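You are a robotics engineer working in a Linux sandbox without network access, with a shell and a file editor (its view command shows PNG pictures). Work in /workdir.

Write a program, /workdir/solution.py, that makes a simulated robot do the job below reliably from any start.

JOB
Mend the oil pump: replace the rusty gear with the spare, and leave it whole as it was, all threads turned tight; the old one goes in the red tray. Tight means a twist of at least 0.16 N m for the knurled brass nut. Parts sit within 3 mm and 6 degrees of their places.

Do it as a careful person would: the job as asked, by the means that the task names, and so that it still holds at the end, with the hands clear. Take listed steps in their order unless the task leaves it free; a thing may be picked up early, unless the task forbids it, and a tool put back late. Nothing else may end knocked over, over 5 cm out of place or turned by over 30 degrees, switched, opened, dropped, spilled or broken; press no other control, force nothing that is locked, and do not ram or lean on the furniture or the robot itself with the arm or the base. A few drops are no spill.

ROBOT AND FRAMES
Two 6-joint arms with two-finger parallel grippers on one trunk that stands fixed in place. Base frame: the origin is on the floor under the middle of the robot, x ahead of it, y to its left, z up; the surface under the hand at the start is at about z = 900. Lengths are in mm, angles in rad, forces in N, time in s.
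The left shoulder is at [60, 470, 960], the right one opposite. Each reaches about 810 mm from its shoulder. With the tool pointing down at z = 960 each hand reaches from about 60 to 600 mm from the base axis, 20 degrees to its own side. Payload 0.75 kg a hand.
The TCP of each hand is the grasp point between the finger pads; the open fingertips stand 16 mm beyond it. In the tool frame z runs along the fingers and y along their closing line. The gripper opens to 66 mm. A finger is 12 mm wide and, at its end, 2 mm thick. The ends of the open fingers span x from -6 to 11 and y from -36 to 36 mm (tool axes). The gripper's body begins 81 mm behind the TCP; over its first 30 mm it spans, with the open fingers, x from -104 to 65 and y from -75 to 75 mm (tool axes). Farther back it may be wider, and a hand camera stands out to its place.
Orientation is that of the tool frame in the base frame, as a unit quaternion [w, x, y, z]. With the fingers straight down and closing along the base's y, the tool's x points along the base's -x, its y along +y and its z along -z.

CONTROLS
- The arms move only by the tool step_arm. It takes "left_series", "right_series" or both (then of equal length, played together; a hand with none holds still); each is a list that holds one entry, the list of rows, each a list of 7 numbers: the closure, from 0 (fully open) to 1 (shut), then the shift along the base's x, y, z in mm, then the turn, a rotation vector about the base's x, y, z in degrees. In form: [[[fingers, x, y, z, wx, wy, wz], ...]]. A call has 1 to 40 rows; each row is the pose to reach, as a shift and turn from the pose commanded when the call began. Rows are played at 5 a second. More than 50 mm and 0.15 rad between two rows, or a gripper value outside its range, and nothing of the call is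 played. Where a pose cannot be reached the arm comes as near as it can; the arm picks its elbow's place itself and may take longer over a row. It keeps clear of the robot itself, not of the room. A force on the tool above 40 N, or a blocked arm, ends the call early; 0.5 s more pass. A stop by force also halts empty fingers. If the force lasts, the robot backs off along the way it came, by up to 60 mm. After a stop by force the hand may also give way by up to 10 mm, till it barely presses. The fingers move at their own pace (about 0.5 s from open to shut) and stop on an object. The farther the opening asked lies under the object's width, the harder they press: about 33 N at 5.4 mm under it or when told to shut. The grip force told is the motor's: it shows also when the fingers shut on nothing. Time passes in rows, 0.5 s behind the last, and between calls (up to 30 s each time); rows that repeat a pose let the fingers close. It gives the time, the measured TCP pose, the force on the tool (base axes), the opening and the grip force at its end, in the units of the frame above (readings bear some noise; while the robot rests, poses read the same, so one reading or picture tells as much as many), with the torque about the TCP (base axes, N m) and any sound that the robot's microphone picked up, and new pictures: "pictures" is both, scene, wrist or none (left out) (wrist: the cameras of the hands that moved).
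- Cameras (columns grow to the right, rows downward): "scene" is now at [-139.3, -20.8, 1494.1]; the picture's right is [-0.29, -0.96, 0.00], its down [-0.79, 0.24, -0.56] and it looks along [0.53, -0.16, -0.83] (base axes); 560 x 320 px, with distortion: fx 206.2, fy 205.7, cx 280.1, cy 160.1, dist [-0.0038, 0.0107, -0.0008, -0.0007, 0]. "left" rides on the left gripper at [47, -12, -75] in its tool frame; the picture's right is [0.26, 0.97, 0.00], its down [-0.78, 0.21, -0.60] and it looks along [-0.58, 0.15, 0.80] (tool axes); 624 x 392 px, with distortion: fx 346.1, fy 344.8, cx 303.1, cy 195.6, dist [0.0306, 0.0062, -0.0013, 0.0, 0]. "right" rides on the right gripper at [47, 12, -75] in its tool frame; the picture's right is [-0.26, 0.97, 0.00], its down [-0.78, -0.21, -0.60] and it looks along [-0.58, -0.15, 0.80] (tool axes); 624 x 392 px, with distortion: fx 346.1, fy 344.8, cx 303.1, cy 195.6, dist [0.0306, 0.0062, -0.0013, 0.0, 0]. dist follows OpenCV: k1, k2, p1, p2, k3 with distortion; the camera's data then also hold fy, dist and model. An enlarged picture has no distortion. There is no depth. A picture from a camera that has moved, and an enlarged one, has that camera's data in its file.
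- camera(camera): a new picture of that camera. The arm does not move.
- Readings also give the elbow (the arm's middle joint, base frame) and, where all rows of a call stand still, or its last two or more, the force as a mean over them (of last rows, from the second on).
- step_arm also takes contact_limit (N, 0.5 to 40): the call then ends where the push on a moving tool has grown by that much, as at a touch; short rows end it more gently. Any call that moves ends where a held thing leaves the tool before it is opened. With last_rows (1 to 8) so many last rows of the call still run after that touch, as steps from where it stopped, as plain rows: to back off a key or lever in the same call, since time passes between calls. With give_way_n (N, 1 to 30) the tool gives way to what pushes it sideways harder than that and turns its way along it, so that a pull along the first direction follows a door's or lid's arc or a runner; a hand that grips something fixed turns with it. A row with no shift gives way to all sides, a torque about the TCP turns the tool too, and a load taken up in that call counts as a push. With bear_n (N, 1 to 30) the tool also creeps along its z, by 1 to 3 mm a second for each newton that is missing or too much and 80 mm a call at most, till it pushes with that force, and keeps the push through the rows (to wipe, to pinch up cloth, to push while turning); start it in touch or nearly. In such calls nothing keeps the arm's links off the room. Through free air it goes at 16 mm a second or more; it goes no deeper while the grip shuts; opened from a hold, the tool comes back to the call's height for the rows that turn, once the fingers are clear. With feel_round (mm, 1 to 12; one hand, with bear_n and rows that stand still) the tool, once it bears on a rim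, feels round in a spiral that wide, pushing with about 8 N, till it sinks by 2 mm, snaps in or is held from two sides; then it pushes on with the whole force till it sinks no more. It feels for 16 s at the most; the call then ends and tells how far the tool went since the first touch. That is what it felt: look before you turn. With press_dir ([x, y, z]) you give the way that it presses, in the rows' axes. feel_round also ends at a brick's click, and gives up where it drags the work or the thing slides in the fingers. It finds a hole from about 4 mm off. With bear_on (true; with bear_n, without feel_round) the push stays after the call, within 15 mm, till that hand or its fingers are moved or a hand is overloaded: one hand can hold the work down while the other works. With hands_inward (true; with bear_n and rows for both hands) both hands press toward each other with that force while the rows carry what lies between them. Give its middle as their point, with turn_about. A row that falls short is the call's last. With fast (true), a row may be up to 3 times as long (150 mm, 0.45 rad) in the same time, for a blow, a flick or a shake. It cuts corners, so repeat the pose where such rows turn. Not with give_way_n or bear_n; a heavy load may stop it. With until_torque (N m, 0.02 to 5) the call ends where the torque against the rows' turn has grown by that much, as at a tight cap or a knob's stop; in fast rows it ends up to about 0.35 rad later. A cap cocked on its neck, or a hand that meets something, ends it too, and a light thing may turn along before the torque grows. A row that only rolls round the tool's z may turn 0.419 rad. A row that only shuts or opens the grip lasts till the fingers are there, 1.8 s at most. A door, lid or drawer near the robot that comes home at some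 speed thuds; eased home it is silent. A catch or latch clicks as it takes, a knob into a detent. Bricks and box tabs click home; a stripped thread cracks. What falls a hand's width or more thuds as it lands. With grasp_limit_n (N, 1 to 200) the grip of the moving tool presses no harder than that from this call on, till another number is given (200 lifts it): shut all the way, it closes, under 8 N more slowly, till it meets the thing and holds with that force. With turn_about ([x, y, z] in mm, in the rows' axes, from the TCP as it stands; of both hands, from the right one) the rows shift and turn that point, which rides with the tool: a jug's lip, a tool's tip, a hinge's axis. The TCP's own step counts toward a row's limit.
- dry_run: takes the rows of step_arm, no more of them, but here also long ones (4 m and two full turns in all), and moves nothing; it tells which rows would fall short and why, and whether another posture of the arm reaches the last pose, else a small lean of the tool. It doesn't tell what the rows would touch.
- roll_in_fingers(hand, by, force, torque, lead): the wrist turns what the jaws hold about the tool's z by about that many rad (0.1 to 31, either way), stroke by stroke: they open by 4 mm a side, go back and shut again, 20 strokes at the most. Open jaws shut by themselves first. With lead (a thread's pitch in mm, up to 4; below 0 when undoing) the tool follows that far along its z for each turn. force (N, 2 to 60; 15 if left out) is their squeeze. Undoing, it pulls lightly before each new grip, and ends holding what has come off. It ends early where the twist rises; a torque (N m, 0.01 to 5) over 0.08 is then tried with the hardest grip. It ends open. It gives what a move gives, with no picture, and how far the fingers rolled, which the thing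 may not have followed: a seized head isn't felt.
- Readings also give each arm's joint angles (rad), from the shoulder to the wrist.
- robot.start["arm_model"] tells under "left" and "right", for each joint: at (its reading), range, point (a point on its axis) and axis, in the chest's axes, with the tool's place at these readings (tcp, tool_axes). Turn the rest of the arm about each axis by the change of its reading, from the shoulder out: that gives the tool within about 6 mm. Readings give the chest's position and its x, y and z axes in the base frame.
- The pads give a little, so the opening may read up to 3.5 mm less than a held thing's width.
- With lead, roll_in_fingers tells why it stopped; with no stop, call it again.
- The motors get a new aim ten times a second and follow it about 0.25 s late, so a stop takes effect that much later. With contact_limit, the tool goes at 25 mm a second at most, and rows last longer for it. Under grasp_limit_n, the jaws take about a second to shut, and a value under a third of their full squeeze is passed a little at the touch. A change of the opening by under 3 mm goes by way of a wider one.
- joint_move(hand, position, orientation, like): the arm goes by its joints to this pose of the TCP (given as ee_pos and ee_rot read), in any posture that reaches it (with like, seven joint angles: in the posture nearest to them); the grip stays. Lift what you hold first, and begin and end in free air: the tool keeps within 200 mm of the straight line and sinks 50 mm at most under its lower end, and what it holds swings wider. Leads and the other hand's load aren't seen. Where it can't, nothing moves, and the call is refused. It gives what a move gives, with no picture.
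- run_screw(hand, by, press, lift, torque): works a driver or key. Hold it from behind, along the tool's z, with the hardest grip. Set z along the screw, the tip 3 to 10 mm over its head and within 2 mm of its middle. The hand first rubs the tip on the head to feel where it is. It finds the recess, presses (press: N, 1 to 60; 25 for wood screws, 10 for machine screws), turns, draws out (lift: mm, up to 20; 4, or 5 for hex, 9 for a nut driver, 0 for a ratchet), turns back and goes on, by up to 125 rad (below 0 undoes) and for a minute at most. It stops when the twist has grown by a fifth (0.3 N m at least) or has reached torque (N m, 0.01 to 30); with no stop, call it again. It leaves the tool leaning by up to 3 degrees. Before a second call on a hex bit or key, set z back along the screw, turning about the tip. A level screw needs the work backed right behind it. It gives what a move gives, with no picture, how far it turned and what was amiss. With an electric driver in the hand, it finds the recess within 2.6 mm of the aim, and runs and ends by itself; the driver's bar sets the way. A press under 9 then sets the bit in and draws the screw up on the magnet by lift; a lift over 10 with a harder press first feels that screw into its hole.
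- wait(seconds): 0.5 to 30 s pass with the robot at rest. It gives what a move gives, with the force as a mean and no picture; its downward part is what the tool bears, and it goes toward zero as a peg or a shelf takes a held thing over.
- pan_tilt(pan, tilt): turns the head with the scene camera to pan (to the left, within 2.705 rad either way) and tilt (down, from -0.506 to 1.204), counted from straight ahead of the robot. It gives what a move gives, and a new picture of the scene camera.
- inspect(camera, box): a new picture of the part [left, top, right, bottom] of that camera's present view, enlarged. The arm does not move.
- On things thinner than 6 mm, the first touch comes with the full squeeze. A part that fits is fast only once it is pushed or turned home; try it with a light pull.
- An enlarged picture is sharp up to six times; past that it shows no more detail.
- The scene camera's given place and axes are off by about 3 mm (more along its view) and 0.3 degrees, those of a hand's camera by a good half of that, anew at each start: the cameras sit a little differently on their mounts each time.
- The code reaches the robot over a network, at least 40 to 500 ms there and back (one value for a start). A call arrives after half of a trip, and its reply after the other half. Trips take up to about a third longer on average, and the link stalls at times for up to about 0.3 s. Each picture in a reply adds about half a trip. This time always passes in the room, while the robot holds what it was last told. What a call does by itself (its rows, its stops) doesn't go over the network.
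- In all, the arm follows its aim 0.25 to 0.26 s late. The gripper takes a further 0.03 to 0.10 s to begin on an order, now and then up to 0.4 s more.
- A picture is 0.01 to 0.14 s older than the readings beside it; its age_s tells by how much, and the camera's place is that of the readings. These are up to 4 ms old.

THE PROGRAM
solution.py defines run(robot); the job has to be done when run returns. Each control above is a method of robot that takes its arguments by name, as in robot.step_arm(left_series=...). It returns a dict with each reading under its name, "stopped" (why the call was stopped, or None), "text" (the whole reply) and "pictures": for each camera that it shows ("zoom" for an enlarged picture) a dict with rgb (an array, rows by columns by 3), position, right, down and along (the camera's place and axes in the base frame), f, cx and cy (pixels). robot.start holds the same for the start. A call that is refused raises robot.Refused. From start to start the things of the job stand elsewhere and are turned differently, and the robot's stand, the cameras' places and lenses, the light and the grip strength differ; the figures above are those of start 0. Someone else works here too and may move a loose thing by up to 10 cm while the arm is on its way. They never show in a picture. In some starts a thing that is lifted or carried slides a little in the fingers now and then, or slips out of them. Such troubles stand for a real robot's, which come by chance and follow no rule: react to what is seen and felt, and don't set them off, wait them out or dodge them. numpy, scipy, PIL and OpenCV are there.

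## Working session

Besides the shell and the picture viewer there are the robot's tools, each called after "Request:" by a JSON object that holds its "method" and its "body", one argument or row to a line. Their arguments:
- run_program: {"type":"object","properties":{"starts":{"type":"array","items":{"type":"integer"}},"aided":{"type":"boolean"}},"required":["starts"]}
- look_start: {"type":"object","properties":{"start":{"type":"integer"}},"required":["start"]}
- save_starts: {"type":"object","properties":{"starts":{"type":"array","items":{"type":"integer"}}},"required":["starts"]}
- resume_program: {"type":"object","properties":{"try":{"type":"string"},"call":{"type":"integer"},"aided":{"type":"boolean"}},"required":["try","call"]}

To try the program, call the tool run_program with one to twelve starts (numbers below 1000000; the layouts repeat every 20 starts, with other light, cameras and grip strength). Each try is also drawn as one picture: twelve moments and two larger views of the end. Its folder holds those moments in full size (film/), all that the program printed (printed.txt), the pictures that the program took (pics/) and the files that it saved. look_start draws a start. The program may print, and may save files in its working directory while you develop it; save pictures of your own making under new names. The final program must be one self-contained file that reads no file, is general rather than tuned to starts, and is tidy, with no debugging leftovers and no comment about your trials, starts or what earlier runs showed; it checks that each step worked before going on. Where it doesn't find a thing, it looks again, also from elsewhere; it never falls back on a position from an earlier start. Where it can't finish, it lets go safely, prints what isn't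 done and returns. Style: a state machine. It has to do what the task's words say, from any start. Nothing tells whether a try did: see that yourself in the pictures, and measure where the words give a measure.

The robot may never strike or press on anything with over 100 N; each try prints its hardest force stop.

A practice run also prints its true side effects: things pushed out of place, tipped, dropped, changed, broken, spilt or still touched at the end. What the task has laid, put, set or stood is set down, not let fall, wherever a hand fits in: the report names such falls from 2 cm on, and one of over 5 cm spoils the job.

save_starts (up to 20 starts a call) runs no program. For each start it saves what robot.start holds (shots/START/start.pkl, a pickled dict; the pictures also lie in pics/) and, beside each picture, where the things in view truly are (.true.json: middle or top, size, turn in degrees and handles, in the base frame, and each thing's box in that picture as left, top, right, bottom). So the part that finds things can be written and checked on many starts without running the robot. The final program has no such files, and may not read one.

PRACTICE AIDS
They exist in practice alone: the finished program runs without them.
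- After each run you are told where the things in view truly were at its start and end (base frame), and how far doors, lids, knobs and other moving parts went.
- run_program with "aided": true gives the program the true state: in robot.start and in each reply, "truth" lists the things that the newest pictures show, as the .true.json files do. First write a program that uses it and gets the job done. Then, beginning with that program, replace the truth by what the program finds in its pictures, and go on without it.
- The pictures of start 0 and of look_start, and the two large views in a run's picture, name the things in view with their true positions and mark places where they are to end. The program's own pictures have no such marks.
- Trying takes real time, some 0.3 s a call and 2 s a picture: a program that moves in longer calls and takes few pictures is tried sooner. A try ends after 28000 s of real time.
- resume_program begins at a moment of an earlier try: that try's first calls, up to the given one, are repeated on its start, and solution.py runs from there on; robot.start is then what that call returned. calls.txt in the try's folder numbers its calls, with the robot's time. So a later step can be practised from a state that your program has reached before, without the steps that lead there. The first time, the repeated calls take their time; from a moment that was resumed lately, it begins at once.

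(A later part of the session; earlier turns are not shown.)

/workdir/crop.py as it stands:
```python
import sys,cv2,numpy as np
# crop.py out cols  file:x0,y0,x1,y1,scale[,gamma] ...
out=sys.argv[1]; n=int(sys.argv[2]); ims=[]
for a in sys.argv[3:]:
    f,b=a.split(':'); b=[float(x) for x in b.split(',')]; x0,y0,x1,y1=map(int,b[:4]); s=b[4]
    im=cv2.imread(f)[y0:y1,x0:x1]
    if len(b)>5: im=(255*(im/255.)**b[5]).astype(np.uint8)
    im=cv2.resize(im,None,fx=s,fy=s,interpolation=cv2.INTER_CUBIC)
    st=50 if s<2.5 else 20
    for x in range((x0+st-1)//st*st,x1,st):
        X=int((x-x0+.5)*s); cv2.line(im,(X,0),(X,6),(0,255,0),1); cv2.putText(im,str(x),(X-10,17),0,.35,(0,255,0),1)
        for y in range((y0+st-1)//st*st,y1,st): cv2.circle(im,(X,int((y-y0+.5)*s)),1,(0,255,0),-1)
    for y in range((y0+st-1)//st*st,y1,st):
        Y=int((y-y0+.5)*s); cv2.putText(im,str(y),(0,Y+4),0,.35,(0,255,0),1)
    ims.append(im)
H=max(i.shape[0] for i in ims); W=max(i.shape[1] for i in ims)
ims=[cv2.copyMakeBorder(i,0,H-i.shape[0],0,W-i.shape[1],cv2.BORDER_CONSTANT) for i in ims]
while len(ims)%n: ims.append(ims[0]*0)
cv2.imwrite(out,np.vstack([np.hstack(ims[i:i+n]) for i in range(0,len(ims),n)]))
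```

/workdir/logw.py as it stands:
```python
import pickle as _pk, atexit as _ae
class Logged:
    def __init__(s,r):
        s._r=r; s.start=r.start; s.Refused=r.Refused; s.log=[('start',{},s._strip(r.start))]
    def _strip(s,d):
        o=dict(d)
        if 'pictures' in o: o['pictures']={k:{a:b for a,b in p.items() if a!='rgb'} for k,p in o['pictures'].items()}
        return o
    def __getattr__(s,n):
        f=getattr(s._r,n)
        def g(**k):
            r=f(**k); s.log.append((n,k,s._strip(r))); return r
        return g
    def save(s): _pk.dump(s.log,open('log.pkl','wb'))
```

View /workdir/v/a.png

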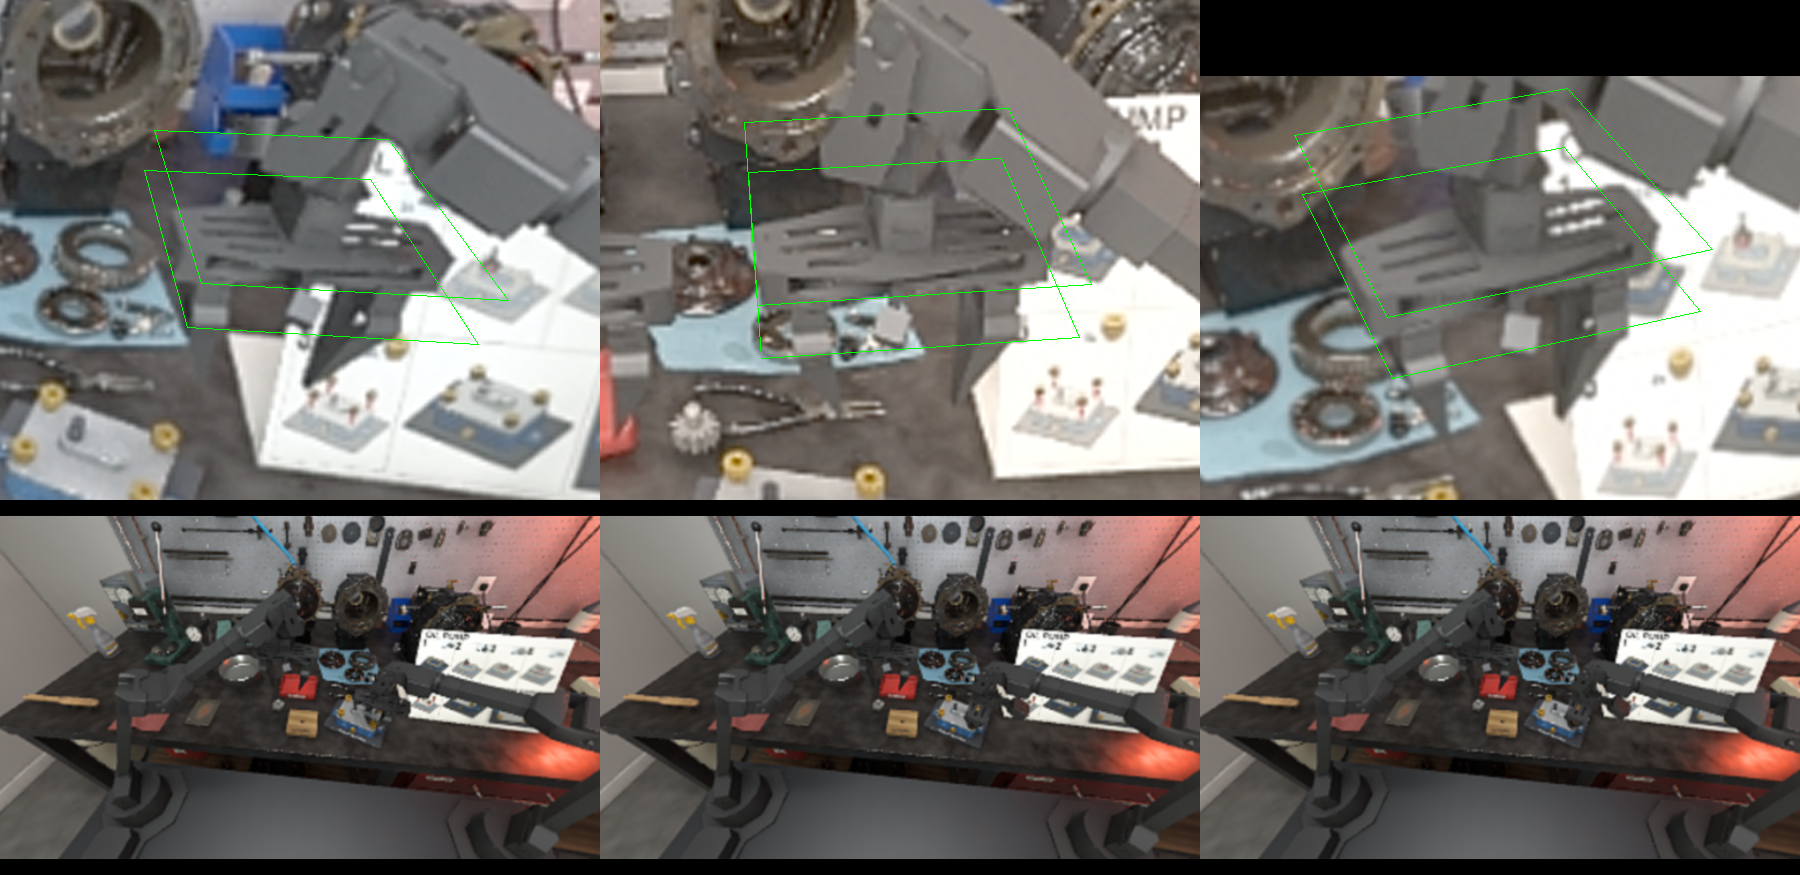

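```bash
cd /workdir && R=runs/010_start3/pics; python3 crop.py v/a.png 2 $R/285_right.png:0,0,624,392,1.5,0.55 $R/259_right.png:0,0,624,392,1.5,0.55 runs/012_start19/pics/013_left.png:0,0,624,392,1.5,0.55 runs/012_start1/pics/013_left.png:0,0,624,392,1.5,0.55; sed -n '/CAM/,$p' pm.py | head -30
```

```text
CAM=pose([47.5,12.6,-75.9],Rotation.from_matrix([[-0.2561,-0.776,-0.5764],[0.9666,-0.2055,-0.1528],[0.0001,-0.5964,0.8027]]).as_matrix())
def fingermask(view,w):
    m=np.zeros((view.height,view.width),np.uint8)
    for sg in (1,-1):
        for pts in ([[13,-1.5,17],[0,-1.5,17],[13,4,17],[24,-1.5,-45],[-20,-1.5,-45],[24,30,-45],[-20,30,-45]],[[32,-1.5,-47],[35,40,-47],[-30,-1.5,-47],[-30,40,-47],[-30,-1.5,-70],[25,-1.5,-70],[-30,40,-70]]):
            uv=view.pixels(apply(inv(CAM),(np.array(pts)+[0,w/2,0])*[1,sg,1]))
            cv2.fillConvexPoly(m,cv2.convexHull(uv.astype(np.int32)),1)
    view.hidden=m>0
```

View /workdir/v/a.png

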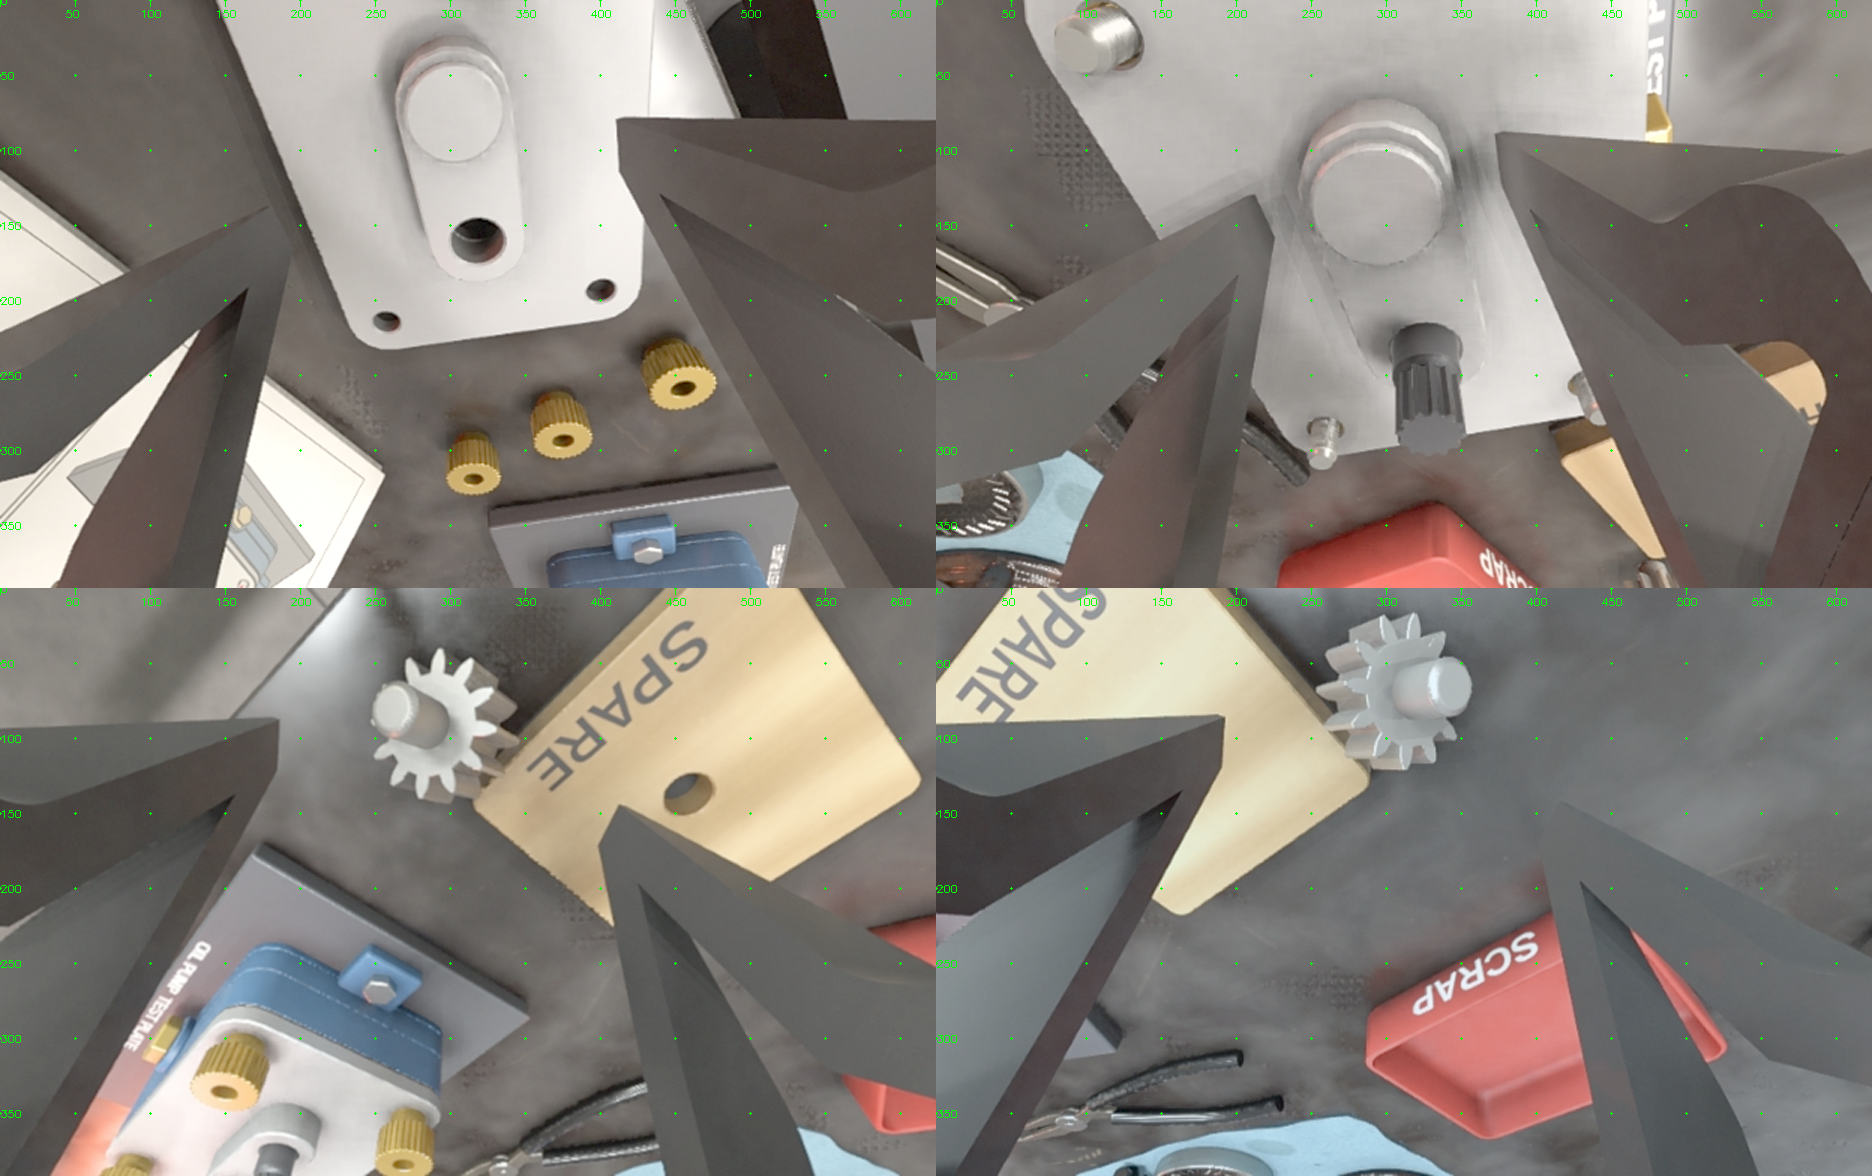

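```bash
cd /workdir && ls && cat build.py && cat src/a_geom.py && cat src/b_vision.py
```

```text
an1.py
an10.py
an2.py
an3.py
an4.py
an5.py
an6.py
an7.py
an8.py
an9.py
ba.py
build.py
crop.py
dev.py
ex
g1.py
g2.py
g3.py
kin.py
logw.py
mont.py
pics
pm.py
runs
shots
solution.py
src
start0
tab.py
truth.pkl
v
import sys,glob
# build.py [experiment file]: without one, the final program
parts=[open(f).read() for f in sorted(glob.glob('/workdir/src/[a-z]_*.py'))]
src=''.join(parts)
if len(sys.argv)==1: src=''.join(l for l in src.splitlines(True) if '#dev' not in l)
if len(sys.argv)>1:
    src+='\n'+open('/workdir/logw.py').read()+'\nnp.set_printoptions(precision=2,suppress=True,linewidth=200)\n'+open(sys.argv[1]).read()+'''
def run(robot):
    robot=Logged(robot)
    try: main(robot)
    finally: robot.save()
'''
open('/workdir/solution.py','w').write(src); compile(src,'s','exec')
import math

import cv2
import numpy as np
from scipy.spatial import ConvexHull
from scipy.spatial.transform import Rotation

X, Y, Z = np.eye(3)


# ---------------------------------------------------------------- poses

def unit(v):
    return np.asarray(v, float) / (np.linalg.norm(v) + 1e-12)


def turn(vector):
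    return cv2.Rodrigues(np.asarray(vector, float))[0]


def turn_vector(R):
    return Rotation.from_matrix(R).as_rotvec()


def turn_onto(a, b):
    """The shortest rotation that takes direction a to direction b."""
    c = np.cross(a, b)
    return turn(unit(c) * math.atan2(np.linalg.norm(c), np.dot(a, b)))


def angle_between(a, b):
    return math.atan2(np.linalg.norm(np.cross(a, b)), np.dot(a, b))


def wrap(a, period=2 * math.pi):
    return (a + period / 2) % period - period / 2


def heading(v):
    return math.atan2(v[1], v[0])


def level(a):
    return np.array([math.cos(a), math.sin(a), 0.0])


def pose(p=(0, 0, 0), R=None):
    T = np.eye(4)
    T[:3, 3] = p
    if R is not None:
        T[:3, :3] = R
    return T


def inv(T):
    return pose(-T[:3, :3].T @ T[:3, 3], T[:3, :3].T)


def apply(T, points):
    return np.asarray(points, float) @ T[:3, :3].T + T[:3, 3]


def shifted(T, d):
    return pose(T[:3, 3] + d, T[:3, :3])


def moved(T, d):
    """T shifted by d[:3] and turned about its own origin by d[3:], both in the outer axes."""
    return pose(T[:3, 3] + d[:3], turn(d[3:]) @ T[:3, :3])


def difference(A, B):
    """The step d for which moved(B, d) is A."""
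    return np.r_[A[:3, 3] - B[:3, 3], turn_vector(A[:3, :3] @ B[:3, :3].T)]


def turned_about(T, point, R):
    return pose(point + R @ (T[:3, 3] - point), R @ T[:3, :3])


# ---------------------------------------------------------------- pictures and edge fitting

BRIGHT, WARM = 0, 1      # the two channels in which edges are sought: luminance, red minus blue


class View:
    """One picture with its camera: T is the camera's pose, hidden marks pixels to ignore."""

    def __init__(self, picture):
        self.rgb = np.asarray(picture["rgb"])
        self.height, self.width = self.rgb.shape[:2]
        axes = np.array([picture["right"], picture["down"], picture["along"]], float).T
        self.T = pose(picture["position"], Rotation.from_matrix(axes).as_matrix())
        self.f = np.array([picture["f"], picture.get("fy", picture["f"])], float)
        self.c = np.array([picture["cx"], picture["cy"]], float)
        self.dist = np.array(picture.get("dist", np.zeros(5)), float)
        self.hidden = np.zeros((self.height, self.width), bool)
        rgb = self.rgb.astype(np.float32)
        grey = rgb.mean(2)
        self.channels = np.dstack([24 * np.sqrt(grey + 8), 20 * (rgb[..., 0] - rgb[..., 2]) / np.sqrt(grey + 30)])
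        self._slopes = {}

    def pixels(self, points):
        """Pixels of points that are given in the camera's own frame."""
        points = np.asarray(points, float)
        xy = np.clip(points[..., :2] / np.maximum(points[..., 2:], 1.0), -3, 3)
        k1, k2, p1, p2 = self.dist[:4]
        x, y = xy[..., 0], xy[..., 1]
        r2 = np.minimum(x * x + y * y, 2.5)
        radial = 1 + r2 * (k1 + k2 * r2)
        bent = np.stack([x * radial + 2 * p1 * x * y + p2 * (r2 + 2 * x * x),
                         y * radial + 2 * p2 * x * y + p1 * (r2 + 2 * y * y)], -1)
        return bent * self.f + self.c

    def project(self, points):
        return self.pixels(apply(inv(self.T), points))

    def ray(self, pixel):
        K = np.array([[self.f[0], 0, self.c[0]], [0, self.f[1], self.c[1]], [0, 0, 1]])
        xy = cv2.undistortPoints(np.array([[pixel]], float), K, self.dist).ravel()
        return self.T[:3, :3] @ unit([xy[0], xy[1], 1])

    def at_height(self, pixel, z):
        d = self.ray(pixel)
        return self.T[:3, 3] + d * (z - self.T[2, 3]) / min(d[2], -1e-3)

    def shows(self, uv, margin=2):
        u, v = np.rint(uv[..., 0]).astype(int), np.rint(uv[..., 1]).astype(int)
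        inside = (u >= margin) & (u < self.width - margin) & (v >= margin) & (v < self.height - margin)
        return inside & ~self.hidden[np.clip(v, 0, self.height - 1), np.clip(u, 0, self.width - 1)]

    def slope(self, uv, normal, channel, blur):
        """How steeply each sample's channel falls along its normal, at the pixels uv (samples x places x 2)."""
        if blur not in self._slopes:
            soft = cv2.GaussianBlur(self.channels, (0, 0), blur)
            both = [cv2.Sobel(soft, cv2.CV_32F, *order, ksize=3) for order in ((1, 0), (0, 1))]
            self._slopes[blur] = np.dstack(both) * (math.hypot(blur, 1) / 3.2)
        uv = uv.astype(np.float32)
        g = cv2.remap(self._slopes[blur], uv[..., 0], uv[..., 1], cv2.INTER_LINEAR)
        warm = (channel == WARM)[:, None]
        return -(np.where(warm, g[..., 1], g[..., 0]) * normal[:, :1] + np.where(warm, g[..., 3], g[..., 2]) * normal[:, 1:])


class Solid:
    """A convex piece of a part. cue = (channel, sign, weight) tells how its outline shows:
    sign 1 where the piece is higher in that channel than its background, -1 lower, 0 either."""

    def __init__(self, points, cue=None, blocks=True):
        points = np.asarray(points, float)
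        hull = ConvexHull(points)
        self.cue, self.blocks, self.corners = cue, blocks, points[hull.vertices]
        self.middle = self.corners.mean(0)
        self.radius = np.linalg.norm(self.corners - self.middle, axis=1).max()
        self.planes, face = np.unique(hull.equations.round(5), axis=0, return_inverse=True)
        face = face.ravel()
        edges = [(face[i], face[j], *np.delete(hull.simplices[i], k))
                 for i, around in enumerate(hull.neighbors) for k, j in enumerate(around) if i < j and face[i] != face[j]]
        edges = np.array(edges)
        self.faces, self.ends = edges[:, :2], points[edges[:, 2:]]

    def outline(self, eye):
        front = self.planes[:, :3] @ eye + self.planes[:, 3] > 0
        return self.ends[front[self.faces[:, 0]] != front[self.faces[:, 1]]]

    def hides(self, eye, points, margin=0.25):
        rays = points - eye
        reach = np.clip(rays @ (self.middle - eye) / (rays ** 2).sum(1), 0, 1)
        near = np.linalg.norm(eye + rays * reach[:, None] - self.middle, axis=1) < self.radius
        out = np.zeros(len(points), bool)
        start = self.planes[:, :3] @ eye + self.planes[:, 3] + margin
        rate = rays[near] @ self.planes[:, :3].T
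        cross = -start / np.where(np.abs(rate) < 1e-9, 1e-9, rate)
        enter = np.where(rate < 0, cross, 0).max(1, initial=0)
        leave = np.where(rate >= 0, cross, 1).min(1, initial=1)
        out[near] = enter < leave
        return out


class Line:
    """A crease on a face of a part, seen from the side that `facing` points to; the cue is that of its inside."""

    def __init__(self, points, cue, facing=Z, closed=True, inside=None):
        points = np.asarray(points, float)
        self.ends = np.stack([points, np.roll(points, -1, 0)], 1)[:None if closed else -1]
        self.middle = points.mean(0) if inside is None else np.asarray(inside, float)
        self.cue, self.facing = cue, np.asarray(facing, float)

    def outline(self, eye):
        return self.ends if (eye - self.middle) @ self.facing > 0 else self.ends[:0]


class Edges:
    """Points on the edges of a part that a view should show, in the part's own frame."""

    def __init__(self, view, part, T, others=(), spacing=4.0):
        local = inv(view.T) @ T
        eye = inv(local)[:3, 3]
        rows = [np.zeros((0, 13))]
        for index, piece in enumerate(part):
            ends = piece.outline(eye) if piece.cue else ()
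            if not len(ends):
                continue
            length = np.linalg.norm(np.diff(view.pixels(apply(local, ends)), axis=1)[:, 0], axis=1)
            length = np.minimum(length, 900) + 1e-6
            total = np.cumsum(length)
            marks = np.arange(spacing / 2, total[-1], spacing)
            k = np.searchsorted(total, marks)
            along = ends[k, 1] - ends[k, 0]
            at = ends[k, 1] - along * ((total[k] - marks) / length[k])[:, None]
            along /= np.linalg.norm(along, axis=1, keepdims=True)
            rows.append(np.c_[at, along, np.tile(np.r_[piece.middle, piece.cue, index], (len(k), 1))])
        rows = np.vstack(rows)
        seen = apply(local, rows[:, :3])
        self.expected = rows[:, 11].sum()
        rows = rows[(seen[:, 2] > 15) & view.shows(view.pixels(seen), -12)]
        for other, T_other in [(part, T), *others]:
            into = inv(T_other) @ T
            for piece in other:
                if isinstance(piece, Solid) and piece.blocks and len(rows):
                    rows = rows[~piece.hides(apply(into, eye), apply(into, rows[:, :3]))]
        self.points, self.along, self.inside = rows[:, :3], rows[:, 3:6], rows[:, 6:9]
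        self.channel, self.sign, self.weight, self.piece = rows[:, 9:].T
        self.view = view

    def image(self, T):
        """Pixels of the samples and their outward normals, for the part at T."""
        local = inv(self.view.T) @ T
        uv, ahead, inside = (self.view.pixels(apply(local, p))
                             for p in (self.points, self.points + 0.3 * self.along, self.inside))
        normal = (ahead - uv)[:, ::-1] * [1, -1]
        normal /= np.linalg.norm(normal, axis=1, keepdims=True) + 1e-9
        return uv, normal * np.where(((uv - inside) * normal).sum(1) < 0, -1, 1)[:, None]

    def contrast(self, uv, normal, blur):
        s = self.view.slope(uv, normal, self.channel, blur)
        return np.where(self.sign[:, None] == 0, np.abs(s), s * self.sign[:, None]) * self.view.shows(uv)

    def seek(self, T, reach):
        """For each sample: its normal, the pixel of the nearest strong edge along it, and a weight."""
        uv, normal = self.image(T)
        step = max(0.5, reach / 10)
        offsets = np.arange(-reach - step, reach + 1.5 * step, step)
        s = self.contrast(uv[:, None] + normal[:, None] * offsets[:, None], normal, 0.7 if reach < 5 else 1.4)
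        before, here, after = s[:, :-2], s[:, 1:-1], s[:, 2:]
        peak = (here >= before) & (here > after) & (here > 2) & (before != 0) & (after != 0)
        merit = np.where(peak, np.abs(here) / (np.abs(here) + 40) * np.exp(-(offsets[1:-1] / reach) ** 2), 0)
        i, k = np.arange(len(uv)), merit.argmax(1)
        a, b, c = before[i, k], here[i, k], after[i, k]
        offset = offsets[k + 1] + step * np.clip(0.5 * (a - c) / np.minimum(a - 2 * b + c, -1e-6), -0.5, 0.5)
        weight = np.where(peak[i, k], b * b / (b * b + 150), 0) * self.weight
        return normal, uv + normal * offset[:, None], weight, self.view.shows(uv) * self.weight

    def jacobian(self, T, normal):
        """Pixels along each normal for a shift and turn of the part (outer axes, about its origin)."""
        arm = self.points @ T[:3, :3].T
        seen = apply(inv(self.view.T), arm + T[:3, 3])
        depth = np.maximum(seen[:, 2:], 1.0)
        g = normal * self.view.f / depth
        g = np.c_[g, -(g * seen[:, :2] / depth).sum(1)] @ self.view.T[:3, :3].T
        return np.c_[g, np.cross(arm, g)]


class Fit:
    """A fitted pose: support is the weight of the edge samples that agree with it, share its part of
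    those in view, and information the inverse covariance that the edges alone give."""

    def __init__(self, T, support=0.0, share=0.0, information=None, by_piece=None):
        self.T, self.support, self.share = T, support, share
        self.information = np.zeros((6, 6)) if information is None else information
        self.by_piece = by_piece or {}


def spread(mm, degrees):
    """The inverse covariance of a pose that is known to about so many mm and degrees (one value, or one an axis)."""
    return np.diag(1 / np.r_[np.ones(3) * mm, np.radians(np.ones(3) * degrees)] ** 2)


def refine(views, part, T, prior, others=(), reaches=(8, 5, 3, 2), centre=None):
    """Pulls the pose T of a part onto the edges of the views; prior is the inverse covariance about centre."""
    centre = T if centre is None else centre
    fit = Fit(T)
    for reach in reaches:
        sets = [e for e in (Edges(view, part, T, others) for view in views) if len(e.points)]
        if not sets:
            return Fit(T)
        found = [e.seek(T, reach) for e in sets]
        scale = max(0.5, reach / 4)
        for _ in range(4):
            H, g, agree = np.zeros((6, 6)), np.zeros(6), []
            for e, (normal, target, weight, _) in zip(sets, found):
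                miss = ((target - e.image(T)[0]) * normal).sum(1)
                J = e.jacobian(T, normal)
                w = weight / (1 + (miss / scale) ** 2) / (2.5 * scale) ** 2
                H, g = H + J.T @ (J * w[:, None]), g + J.T @ (miss * w)
                agree.append(weight * np.exp(-(miss / 1.3) ** 2))
            T = moved(T, np.linalg.solve(H + prior, g - prior @ difference(T, centre)))
        agree, shown = np.concatenate(agree), np.concatenate([f[3] for f in found])
        piece = np.concatenate([e.piece for e in sets]).astype(int)
        by_piece = {int(k): (agree[piece == k].sum(), shown[piece == k].sum()) for k in np.unique(piece)}
        fit = Fit(T, agree.sum(), agree.sum() / max(shown.sum(), 1.0), H, by_piece)
    return fit


def candidates(view, part, guesses, pixels, others=(), keep=4):
    """Slides each guessed pose across the picture by up to so many pixels; returns the best matching poses."""
    step = 2.0 if pixels < 25 else 3.0
    line = np.arange(-math.ceil(pixels / step), math.ceil(pixels / step) + 1) * step
    shifts = np.stack(np.meshgrid(line, line), -1).reshape(-1, 2)
    peaks = []
    for T in guesses:
        e = Edges(view, part, T, others, spacing=6.0)
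        if len(e.points) < 5:
            continue
        uv, normal = e.image(T)
        s = e.contrast(uv[:, None] + shifts, normal, 1.8)
        score = (e.weight @ (s / (np.abs(s) + 20))).reshape(len(line), -1).astype(np.float32)
        tops = np.flatnonzero(score >= cv2.dilate(score, np.ones((5, 5), np.uint8)))
        depth = np.median(apply(inv(view.T) @ T, e.points)[:, 2])
        for k in tops[np.argsort(-score.flat[tops])[:2]]:
            peaks.append((score.flat[k], shifted(T, view.T[:3, :2] @ (shifts[k] / view.f * depth))))
    return [T for _, T in sorted(peaks, key=lambda peak: -peak[0])[:keep]]


def locate(view, part, guesses, pixels, prior, others=(), keep=4):
    """The best fit of a part that lies within so many pixels of one of the guessed poses."""
    fits = [refine([view], part, T, prior, others, (7, 4, 2.5)) for T in candidates(view, part, guesses, pixels, others, keep)]
    best = max(fits, key=lambda fit: fit.support * fit.share ** 0.5, default=Fit(guesses[0]))
    return refine([view], part, best.T, prior, others, (3, 2))
```

```bash
cd /workdir && cat src/c_parts.py && cat src/d_kin.py && cat src/e_arm.py
```

```text
# ---------------------------------------------------------------- the parts, each in its own frame (mm)

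def circle(r, z, at=(0, 0), n=24):
    a = np.arange(n) * 2 * math.pi / n
    return np.c_[at[0] + r * np.cos(a), at[1] + r * np.sin(a), np.full(n, float(z))]


def rounded(half_x, half_y, r, z, n=5):
    corners = []
    for k, (sx, sy) in enumerate(((1, 1), (-1, 1), (-1, -1), (1, -1))):
        a = (k + np.linspace(0, 1, n + 1)) * math.pi / 2
        corners.append(np.c_[sx * (half_x - r) + r * np.cos(a), sy * (half_y - r) + r * np.sin(a), np.full(n + 1, float(z))])
    return np.vstack(corners)


def cylinder(r, z0, z1, cue=None, at=(0, 0)):
    return Solid(np.r_[circle(r, z0, at), circle(r, z1, at)], cue)


STUDS = [(-52, -36), (52, -36), (52, 36), (-52, 36)]
DRIVER, IDLER = (-18, 0), (18, 0)
FACE = 46.0              # the body's joint face over the bench
COVER_TOP = 53.0
STUD_TOP = 64.0
NUT_HEIGHT = 18.4


def nut_shape(at=(0, 0), z=0.0):
    return [cylinder(10.8, z + 6.8, z + NUT_HEIGHT, (WARM, 1, 1), at), cylinder(7.3, z, z + 6.8, (WARM, 1, 0.7), at),
            Line(circle(4.13, z + NUT_HEIGHT, at), (BRIGHT, -1, 1))]


def cover_shape(z=0.0):
    return [Solid(np.r_[rounded(65, 49, 13, z + 0.6), rounded(65, 49, 13, z + 6), rounded(64, 48, 12, z + 7)], (BRIGHT, 1, 1)),
            Solid(np.r_[rounded(31.9, 13.5, 13.4, z + 7), rounded(31.9, 13.5, 13.4, z + 18.9)]),
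            Line(rounded(31.9, 13.45, 13.35, z + 18.9), (BRIGHT, 1, 0.5)),
            cylinder(11.2, z + 18.9, z + 21.5, None, IDLER), Line(circle(11.2, z + 21.5, IDLER), (BRIGHT, 1, 1)),
            Line(circle(7.85, z + 18.9, DRIVER), (BRIGHT, -1, 1))]


def body_shape():
    shape = [Solid(np.r_[rounded(94.85, 69.85, 1, 0), rounded(94.85, 69.85, 1, 10.9)]),
             Line(rounded(94.85, 69.85, 1, 10.9), (BRIGHT, 0, 0.5)),
             Solid(np.r_[rounded(64.75, 48.65, 12.2, 10.9), rounded(64.75, 48.65, 12.2, 45)], (WARM, -1, 1)),
             cylinder(7.0, 64.9, 86, (BRIGHT, -1, 0.3), DRIVER)]
    for s in (-1, 1):
        shape += [Solid([[s * x, y, z] for x in (55, 87.6) for y in (-13.4, 13.4) for z in (10.9, 19.1)], (WARM, -1, 1)),
                  cylinder(6.2, 19.1, 24.8, (WARM, 1, 0.4), (s * 77, 0)),
                  Solid(np.r_[circle(9.4, s * 51, (0, 28.7)), circle(9.4, s * 59.7, (0, 28.7))][:, [0, 2, 1]], (WARM, 1, 0.4))]
    return shape


def pump_shape(cover=True, nuts=range(4)):
    shape = body_shape() + (cover_shape(FACE) if cover else [])
    for k in nuts:
        shape += nut_shape(STUDS[k], COVER_TOP)
    return shape


# Two boxes round each finger, generous, in the tool frame with y counted outward from the pad.
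FINGER_BOUNDS = [[[13, -1.5, 17], [-2, -1.5, 17], [13, 4, 17], [24, -1.5, -45], [-20, -1.5, -45], [24, 30, -45], [-20, 30, -45]],
                 [[32, -1.5, -47], [35, 40, -47], [-30, -1.5, -47], [-30, 40, -47], [-30, -1.5, -70], [25, -1.5, -70], [-30, 40, -70]]]


# ---------------------------------------------------------------- the arms

JOINTS = [0, 1, 3, 4, 5, 6]      # the third reading is no joint
WRIST = 200.0                    # from the wrist's centre to the TCP
REACH = 594.0                    # the farthest that the wrist is taken from the shoulder


def from_quaternion(q):
    return Rotation.from_quat([q[1], q[2], q[3], q[0]]).as_matrix()


def to_quaternion(R):
    x, y, z, w = Rotation.from_matrix(R).as_quat()
    return [float(w), float(x), float(y), float(z)]


class Chain:
    """Forward and inverse kinematics of one arm, from the model that the robot gives."""

    def __init__(self, start, hand):
        model, chest = start["arm_model"][hand], np.array(start["chest position"], float)
        self.at = np.array(model["at"])[JOINTS]
        self.points = np.array(model["point"])[JOINTS] + chest
        self.axes = np.array([unit(axis) for axis in np.array(model["axis"])[JOINTS]])
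        self.range = np.array(model["range"])[JOINTS]
        self.tool = pose(model["tcp"] + chest, Rotation.from_matrix(np.array(model["tool_axes"]).T).as_matrix())
        self.shoulder = self.points[1]

    def forward(self, q):
        """The tool's pose, its Jacobian, and a point on each joint's axis."""
        T, axes, points = np.eye(4), np.zeros((6, 3)), np.zeros((6, 3))
        for i in range(6):
            axes[i], points[i] = T[:3, :3] @ self.axes[i], T[:3, :3] @ self.points[i] + T[:3, 3]
            R = turn(self.axes[i] * (q[i] - self.at[i]))
            T = T @ pose(self.points[i] - R @ self.points[i], R)
        T = T @ self.tool
        return T, np.vstack([np.cross(axes, T[:3, 3] - points).T, axes.T]), points

    def inverse(self, T, q):
        q = np.array(q, float)
        for _ in range(40):
            here, J, _ = self.forward(q)
            step = np.linalg.lstsq(J, difference(T, here), rcond=None)[0]
            q += step * min(1, 0.3 / (np.abs(step).max() + 1e-12))
            q[2] = max(q[2], 0.03)
            if np.abs(step).max() < 1e-5:
                break
        return q


def attitude(bearing, lean=0.0):
    """Fingers down with the hand's camera looking toward the bearing; a lean tips the fingers that way too."""
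    return turn(Z * bearing) @ turn(-Y * lean) @ np.diag([-1.0, 1, -1])


def closure_for(opening):
    return float(np.clip(1 - opening / 66.0, 0, 1))


class Arm:
    """One soft arm. All poses are true poses in the world: W takes the motors' reading there, and is
    kept up to date by the hand's camera. Commands carry extra for the joints' sag and friction."""

    def __init__(self, robot, hand):
        self.robot, self.hand = robot, hand
        self.chain = Chain(robot.start, hand)
        self.W = np.eye(4)
        self.closure = 0.0
        self.bias = np.zeros(6)         # learnt extra for each joint
        self.note(robot.start)
        self.resync()
        self.mount = inv(self.read) @ View(robot.start["pictures"][hand]).T
        self.calibrated = False

    def note(self, reply):
        h = self.hand
        self.read = pose(reply[h + "_ee_pos"], from_quaternion(reply[h + "_ee_rot"]))
        self.q = self.chain.inverse(self.read, np.array(reply[h + "_joint angles"])[JOINTS])
        self.width, self.squeeze = reply[h + "_gripper_width"], reply[h + "_gripper_force"]
        self.force, self.torque = np.array(reply[h + "_wrist_force"]), np.array(reply[h + "_torque"])
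        self.stopped = reply.get("stopped") or ""

    def resync(self):
        """Takes the measured pose as the commanded one, as the robot does after a stop."""
        self.command, self.goal, self.slide = self.read, self.q, np.zeros(6)

    @property
    def pose(self):
        return self.W @ self.read

    @property
    def target(self):
        return self.W @ self.chain.forward(self.goal)[0]

    def radial(self, point):
        return heading(point - self.chain.shoulder)

    def stretch(self, T):
        """The distance from the shoulder to the wrist with the tool at T."""
        return np.linalg.norm(apply(T, [0, 0, -WRIST]) - self.chain.shoulder)

    def softness(self, q):
        """How far each joint sags under the arm's weight, and how far its friction holds it back."""
        out = np.linalg.norm((self.chain.forward(q)[2] - self.chain.shoulder)[:, :2], axis=1)
        return (np.array([0, 0.039 * out[4], 0.028 * (out[4] - out[2]), 0, 0, 0]) * 1e-3,
                np.array([2.5, 0.026 * out[4], 8.5, 3, 4, 3.5]) * 1e-3)

    def command_for(self, q, slide):
        sag, band = self.softness(q)
        return self.chain.forward(q - sag + band * slide + self.bias)[0]

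    def commands(self, poses):
        """The commands that lead the tool through the poses."""
        out = []
        for T in poses:
            q = self.chain.inverse(inv(self.W) @ T, self.goal)
            self.slide = np.clip(self.slide + (q - self.goal) / 0.002, -0.8, 0.8)
            self.goal = q
            out.append(self.command_for(q, self.slide))
        return out

    def play(self, commands, closures=None, **options):
        closures = [self.closure] * len(commands) if closures is None else closures
        for first in range(0, len(commands), 40):
            part = slice(first, first + 40)
            steps = [difference(T, self.command) for T in commands[part]]
            rows = [[c, *map(float, d[:3]), *map(float, np.degrees(d[3:]))] for c, d in zip(closures[part], steps)]
            self.note(self.robot.step_arm(**{self.hand + "_series": [rows]}, **options))
            self.command, self.closure = commands[part][-1], rows[-1][0]
            if self.stopped:
                print("STOP", self.hand, self.stopped)  #dev
                self.resync()
                return

    def line(self, T, step, start=None):
        start = self.target if start is None else start
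        d = difference(T, start)
        rows = int(max(np.linalg.norm(d[:3]) / step, np.linalg.norm(d[3:]) / 0.11)) + 1
        return [moved(start, d * (k + 1) / rows) for k in range(rows)]

    def move(self, *poses, step=25.0):
        """Along straight lines through the poses."""
        path = []
        for T in poses:
            path += self.line(T, step, path[-1] if path else None)
        self.play(self.commands(path))

    def shake(self):
        """A dying shake of all joints about the goal, after which friction holds none of them back."""
        self.slide = np.zeros(6)
        signs = np.array([1.5, 1.2, -1.25, 2, 1.7, 1.7])
        return [self.command_for(self.goal, signs * size * (-1) ** k) for k, size in enumerate([*np.linspace(1.8, 0.5, 8), 0])]

    def learn(self, gain):
        self.bias = np.clip(self.bias + gain * (self.goal - self.q), -0.03, 0.03)

    def error(self, T, point=(0, 0, 0)):
        """How far a point that rides with the tool is from where it would be with the tool at T."""
        return apply(T, point) - apply(self.pose, point)

    def settle(self, T, across=1.0, along=2.0, point=(0, 0, 0), tries=4):
        """Brings the tool to T, to within so many mm across and along the vertical if it can."""
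        for _ in range(tries):
            self.play(self.commands(self.line(T, 12.0)) + self.shake())
            miss = self.error(T, point)
            print("      settle", miss)  #dev
            if self.stopped or (np.linalg.norm(miss[:2]) < across and abs(miss[2]) < along):
                return
            self.learn(0.6)

    def jump(self, T):
        """By the joints, through free air."""
        guess = [self.radial(T[:3, 3]), 0.3, 0.9, 0, 1.9, wrap(self.radial(T[:3, 3]) - heading(-T[:3, 0]))]
        q = self.chain.inverse(inv(self.W) @ T, guess)
        c = self.command_for(q, np.zeros(6))
        like = [float(v) for v in np.insert(q, 2, 0.0)]
        self.note(self.robot.joint_move(hand=self.hand, position=c[:3, 3].tolist(), orientation=to_quaternion(c[:3, :3]), like=like))
        self.command, self.goal, self.slide = c, q, np.zeros(6)
        if self.stopped:
            self.resync()

    def fingers(self, closure, **options):
        self.play([self.command], [closure], **options)

    def look(self):
        view = View(self.robot.camera(camera=self.hand)["pictures"][self.hand])
        view.T = self.pose @ self.mount
        mask = np.zeros(view.hidden.shape, np.uint8)
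        for side in (1, -1):
            for corners in FINGER_BOUNDS:
                uv = view.pixels(apply(inv(self.mount), (np.array(corners) + [0, self.width / 2, 0]) * [1, side, 1]))
                cv2.fillConvexPoly(mask, cv2.convexHull(uv.astype(np.int32)), 1)
        view.hidden = mask > 0
        return view
```

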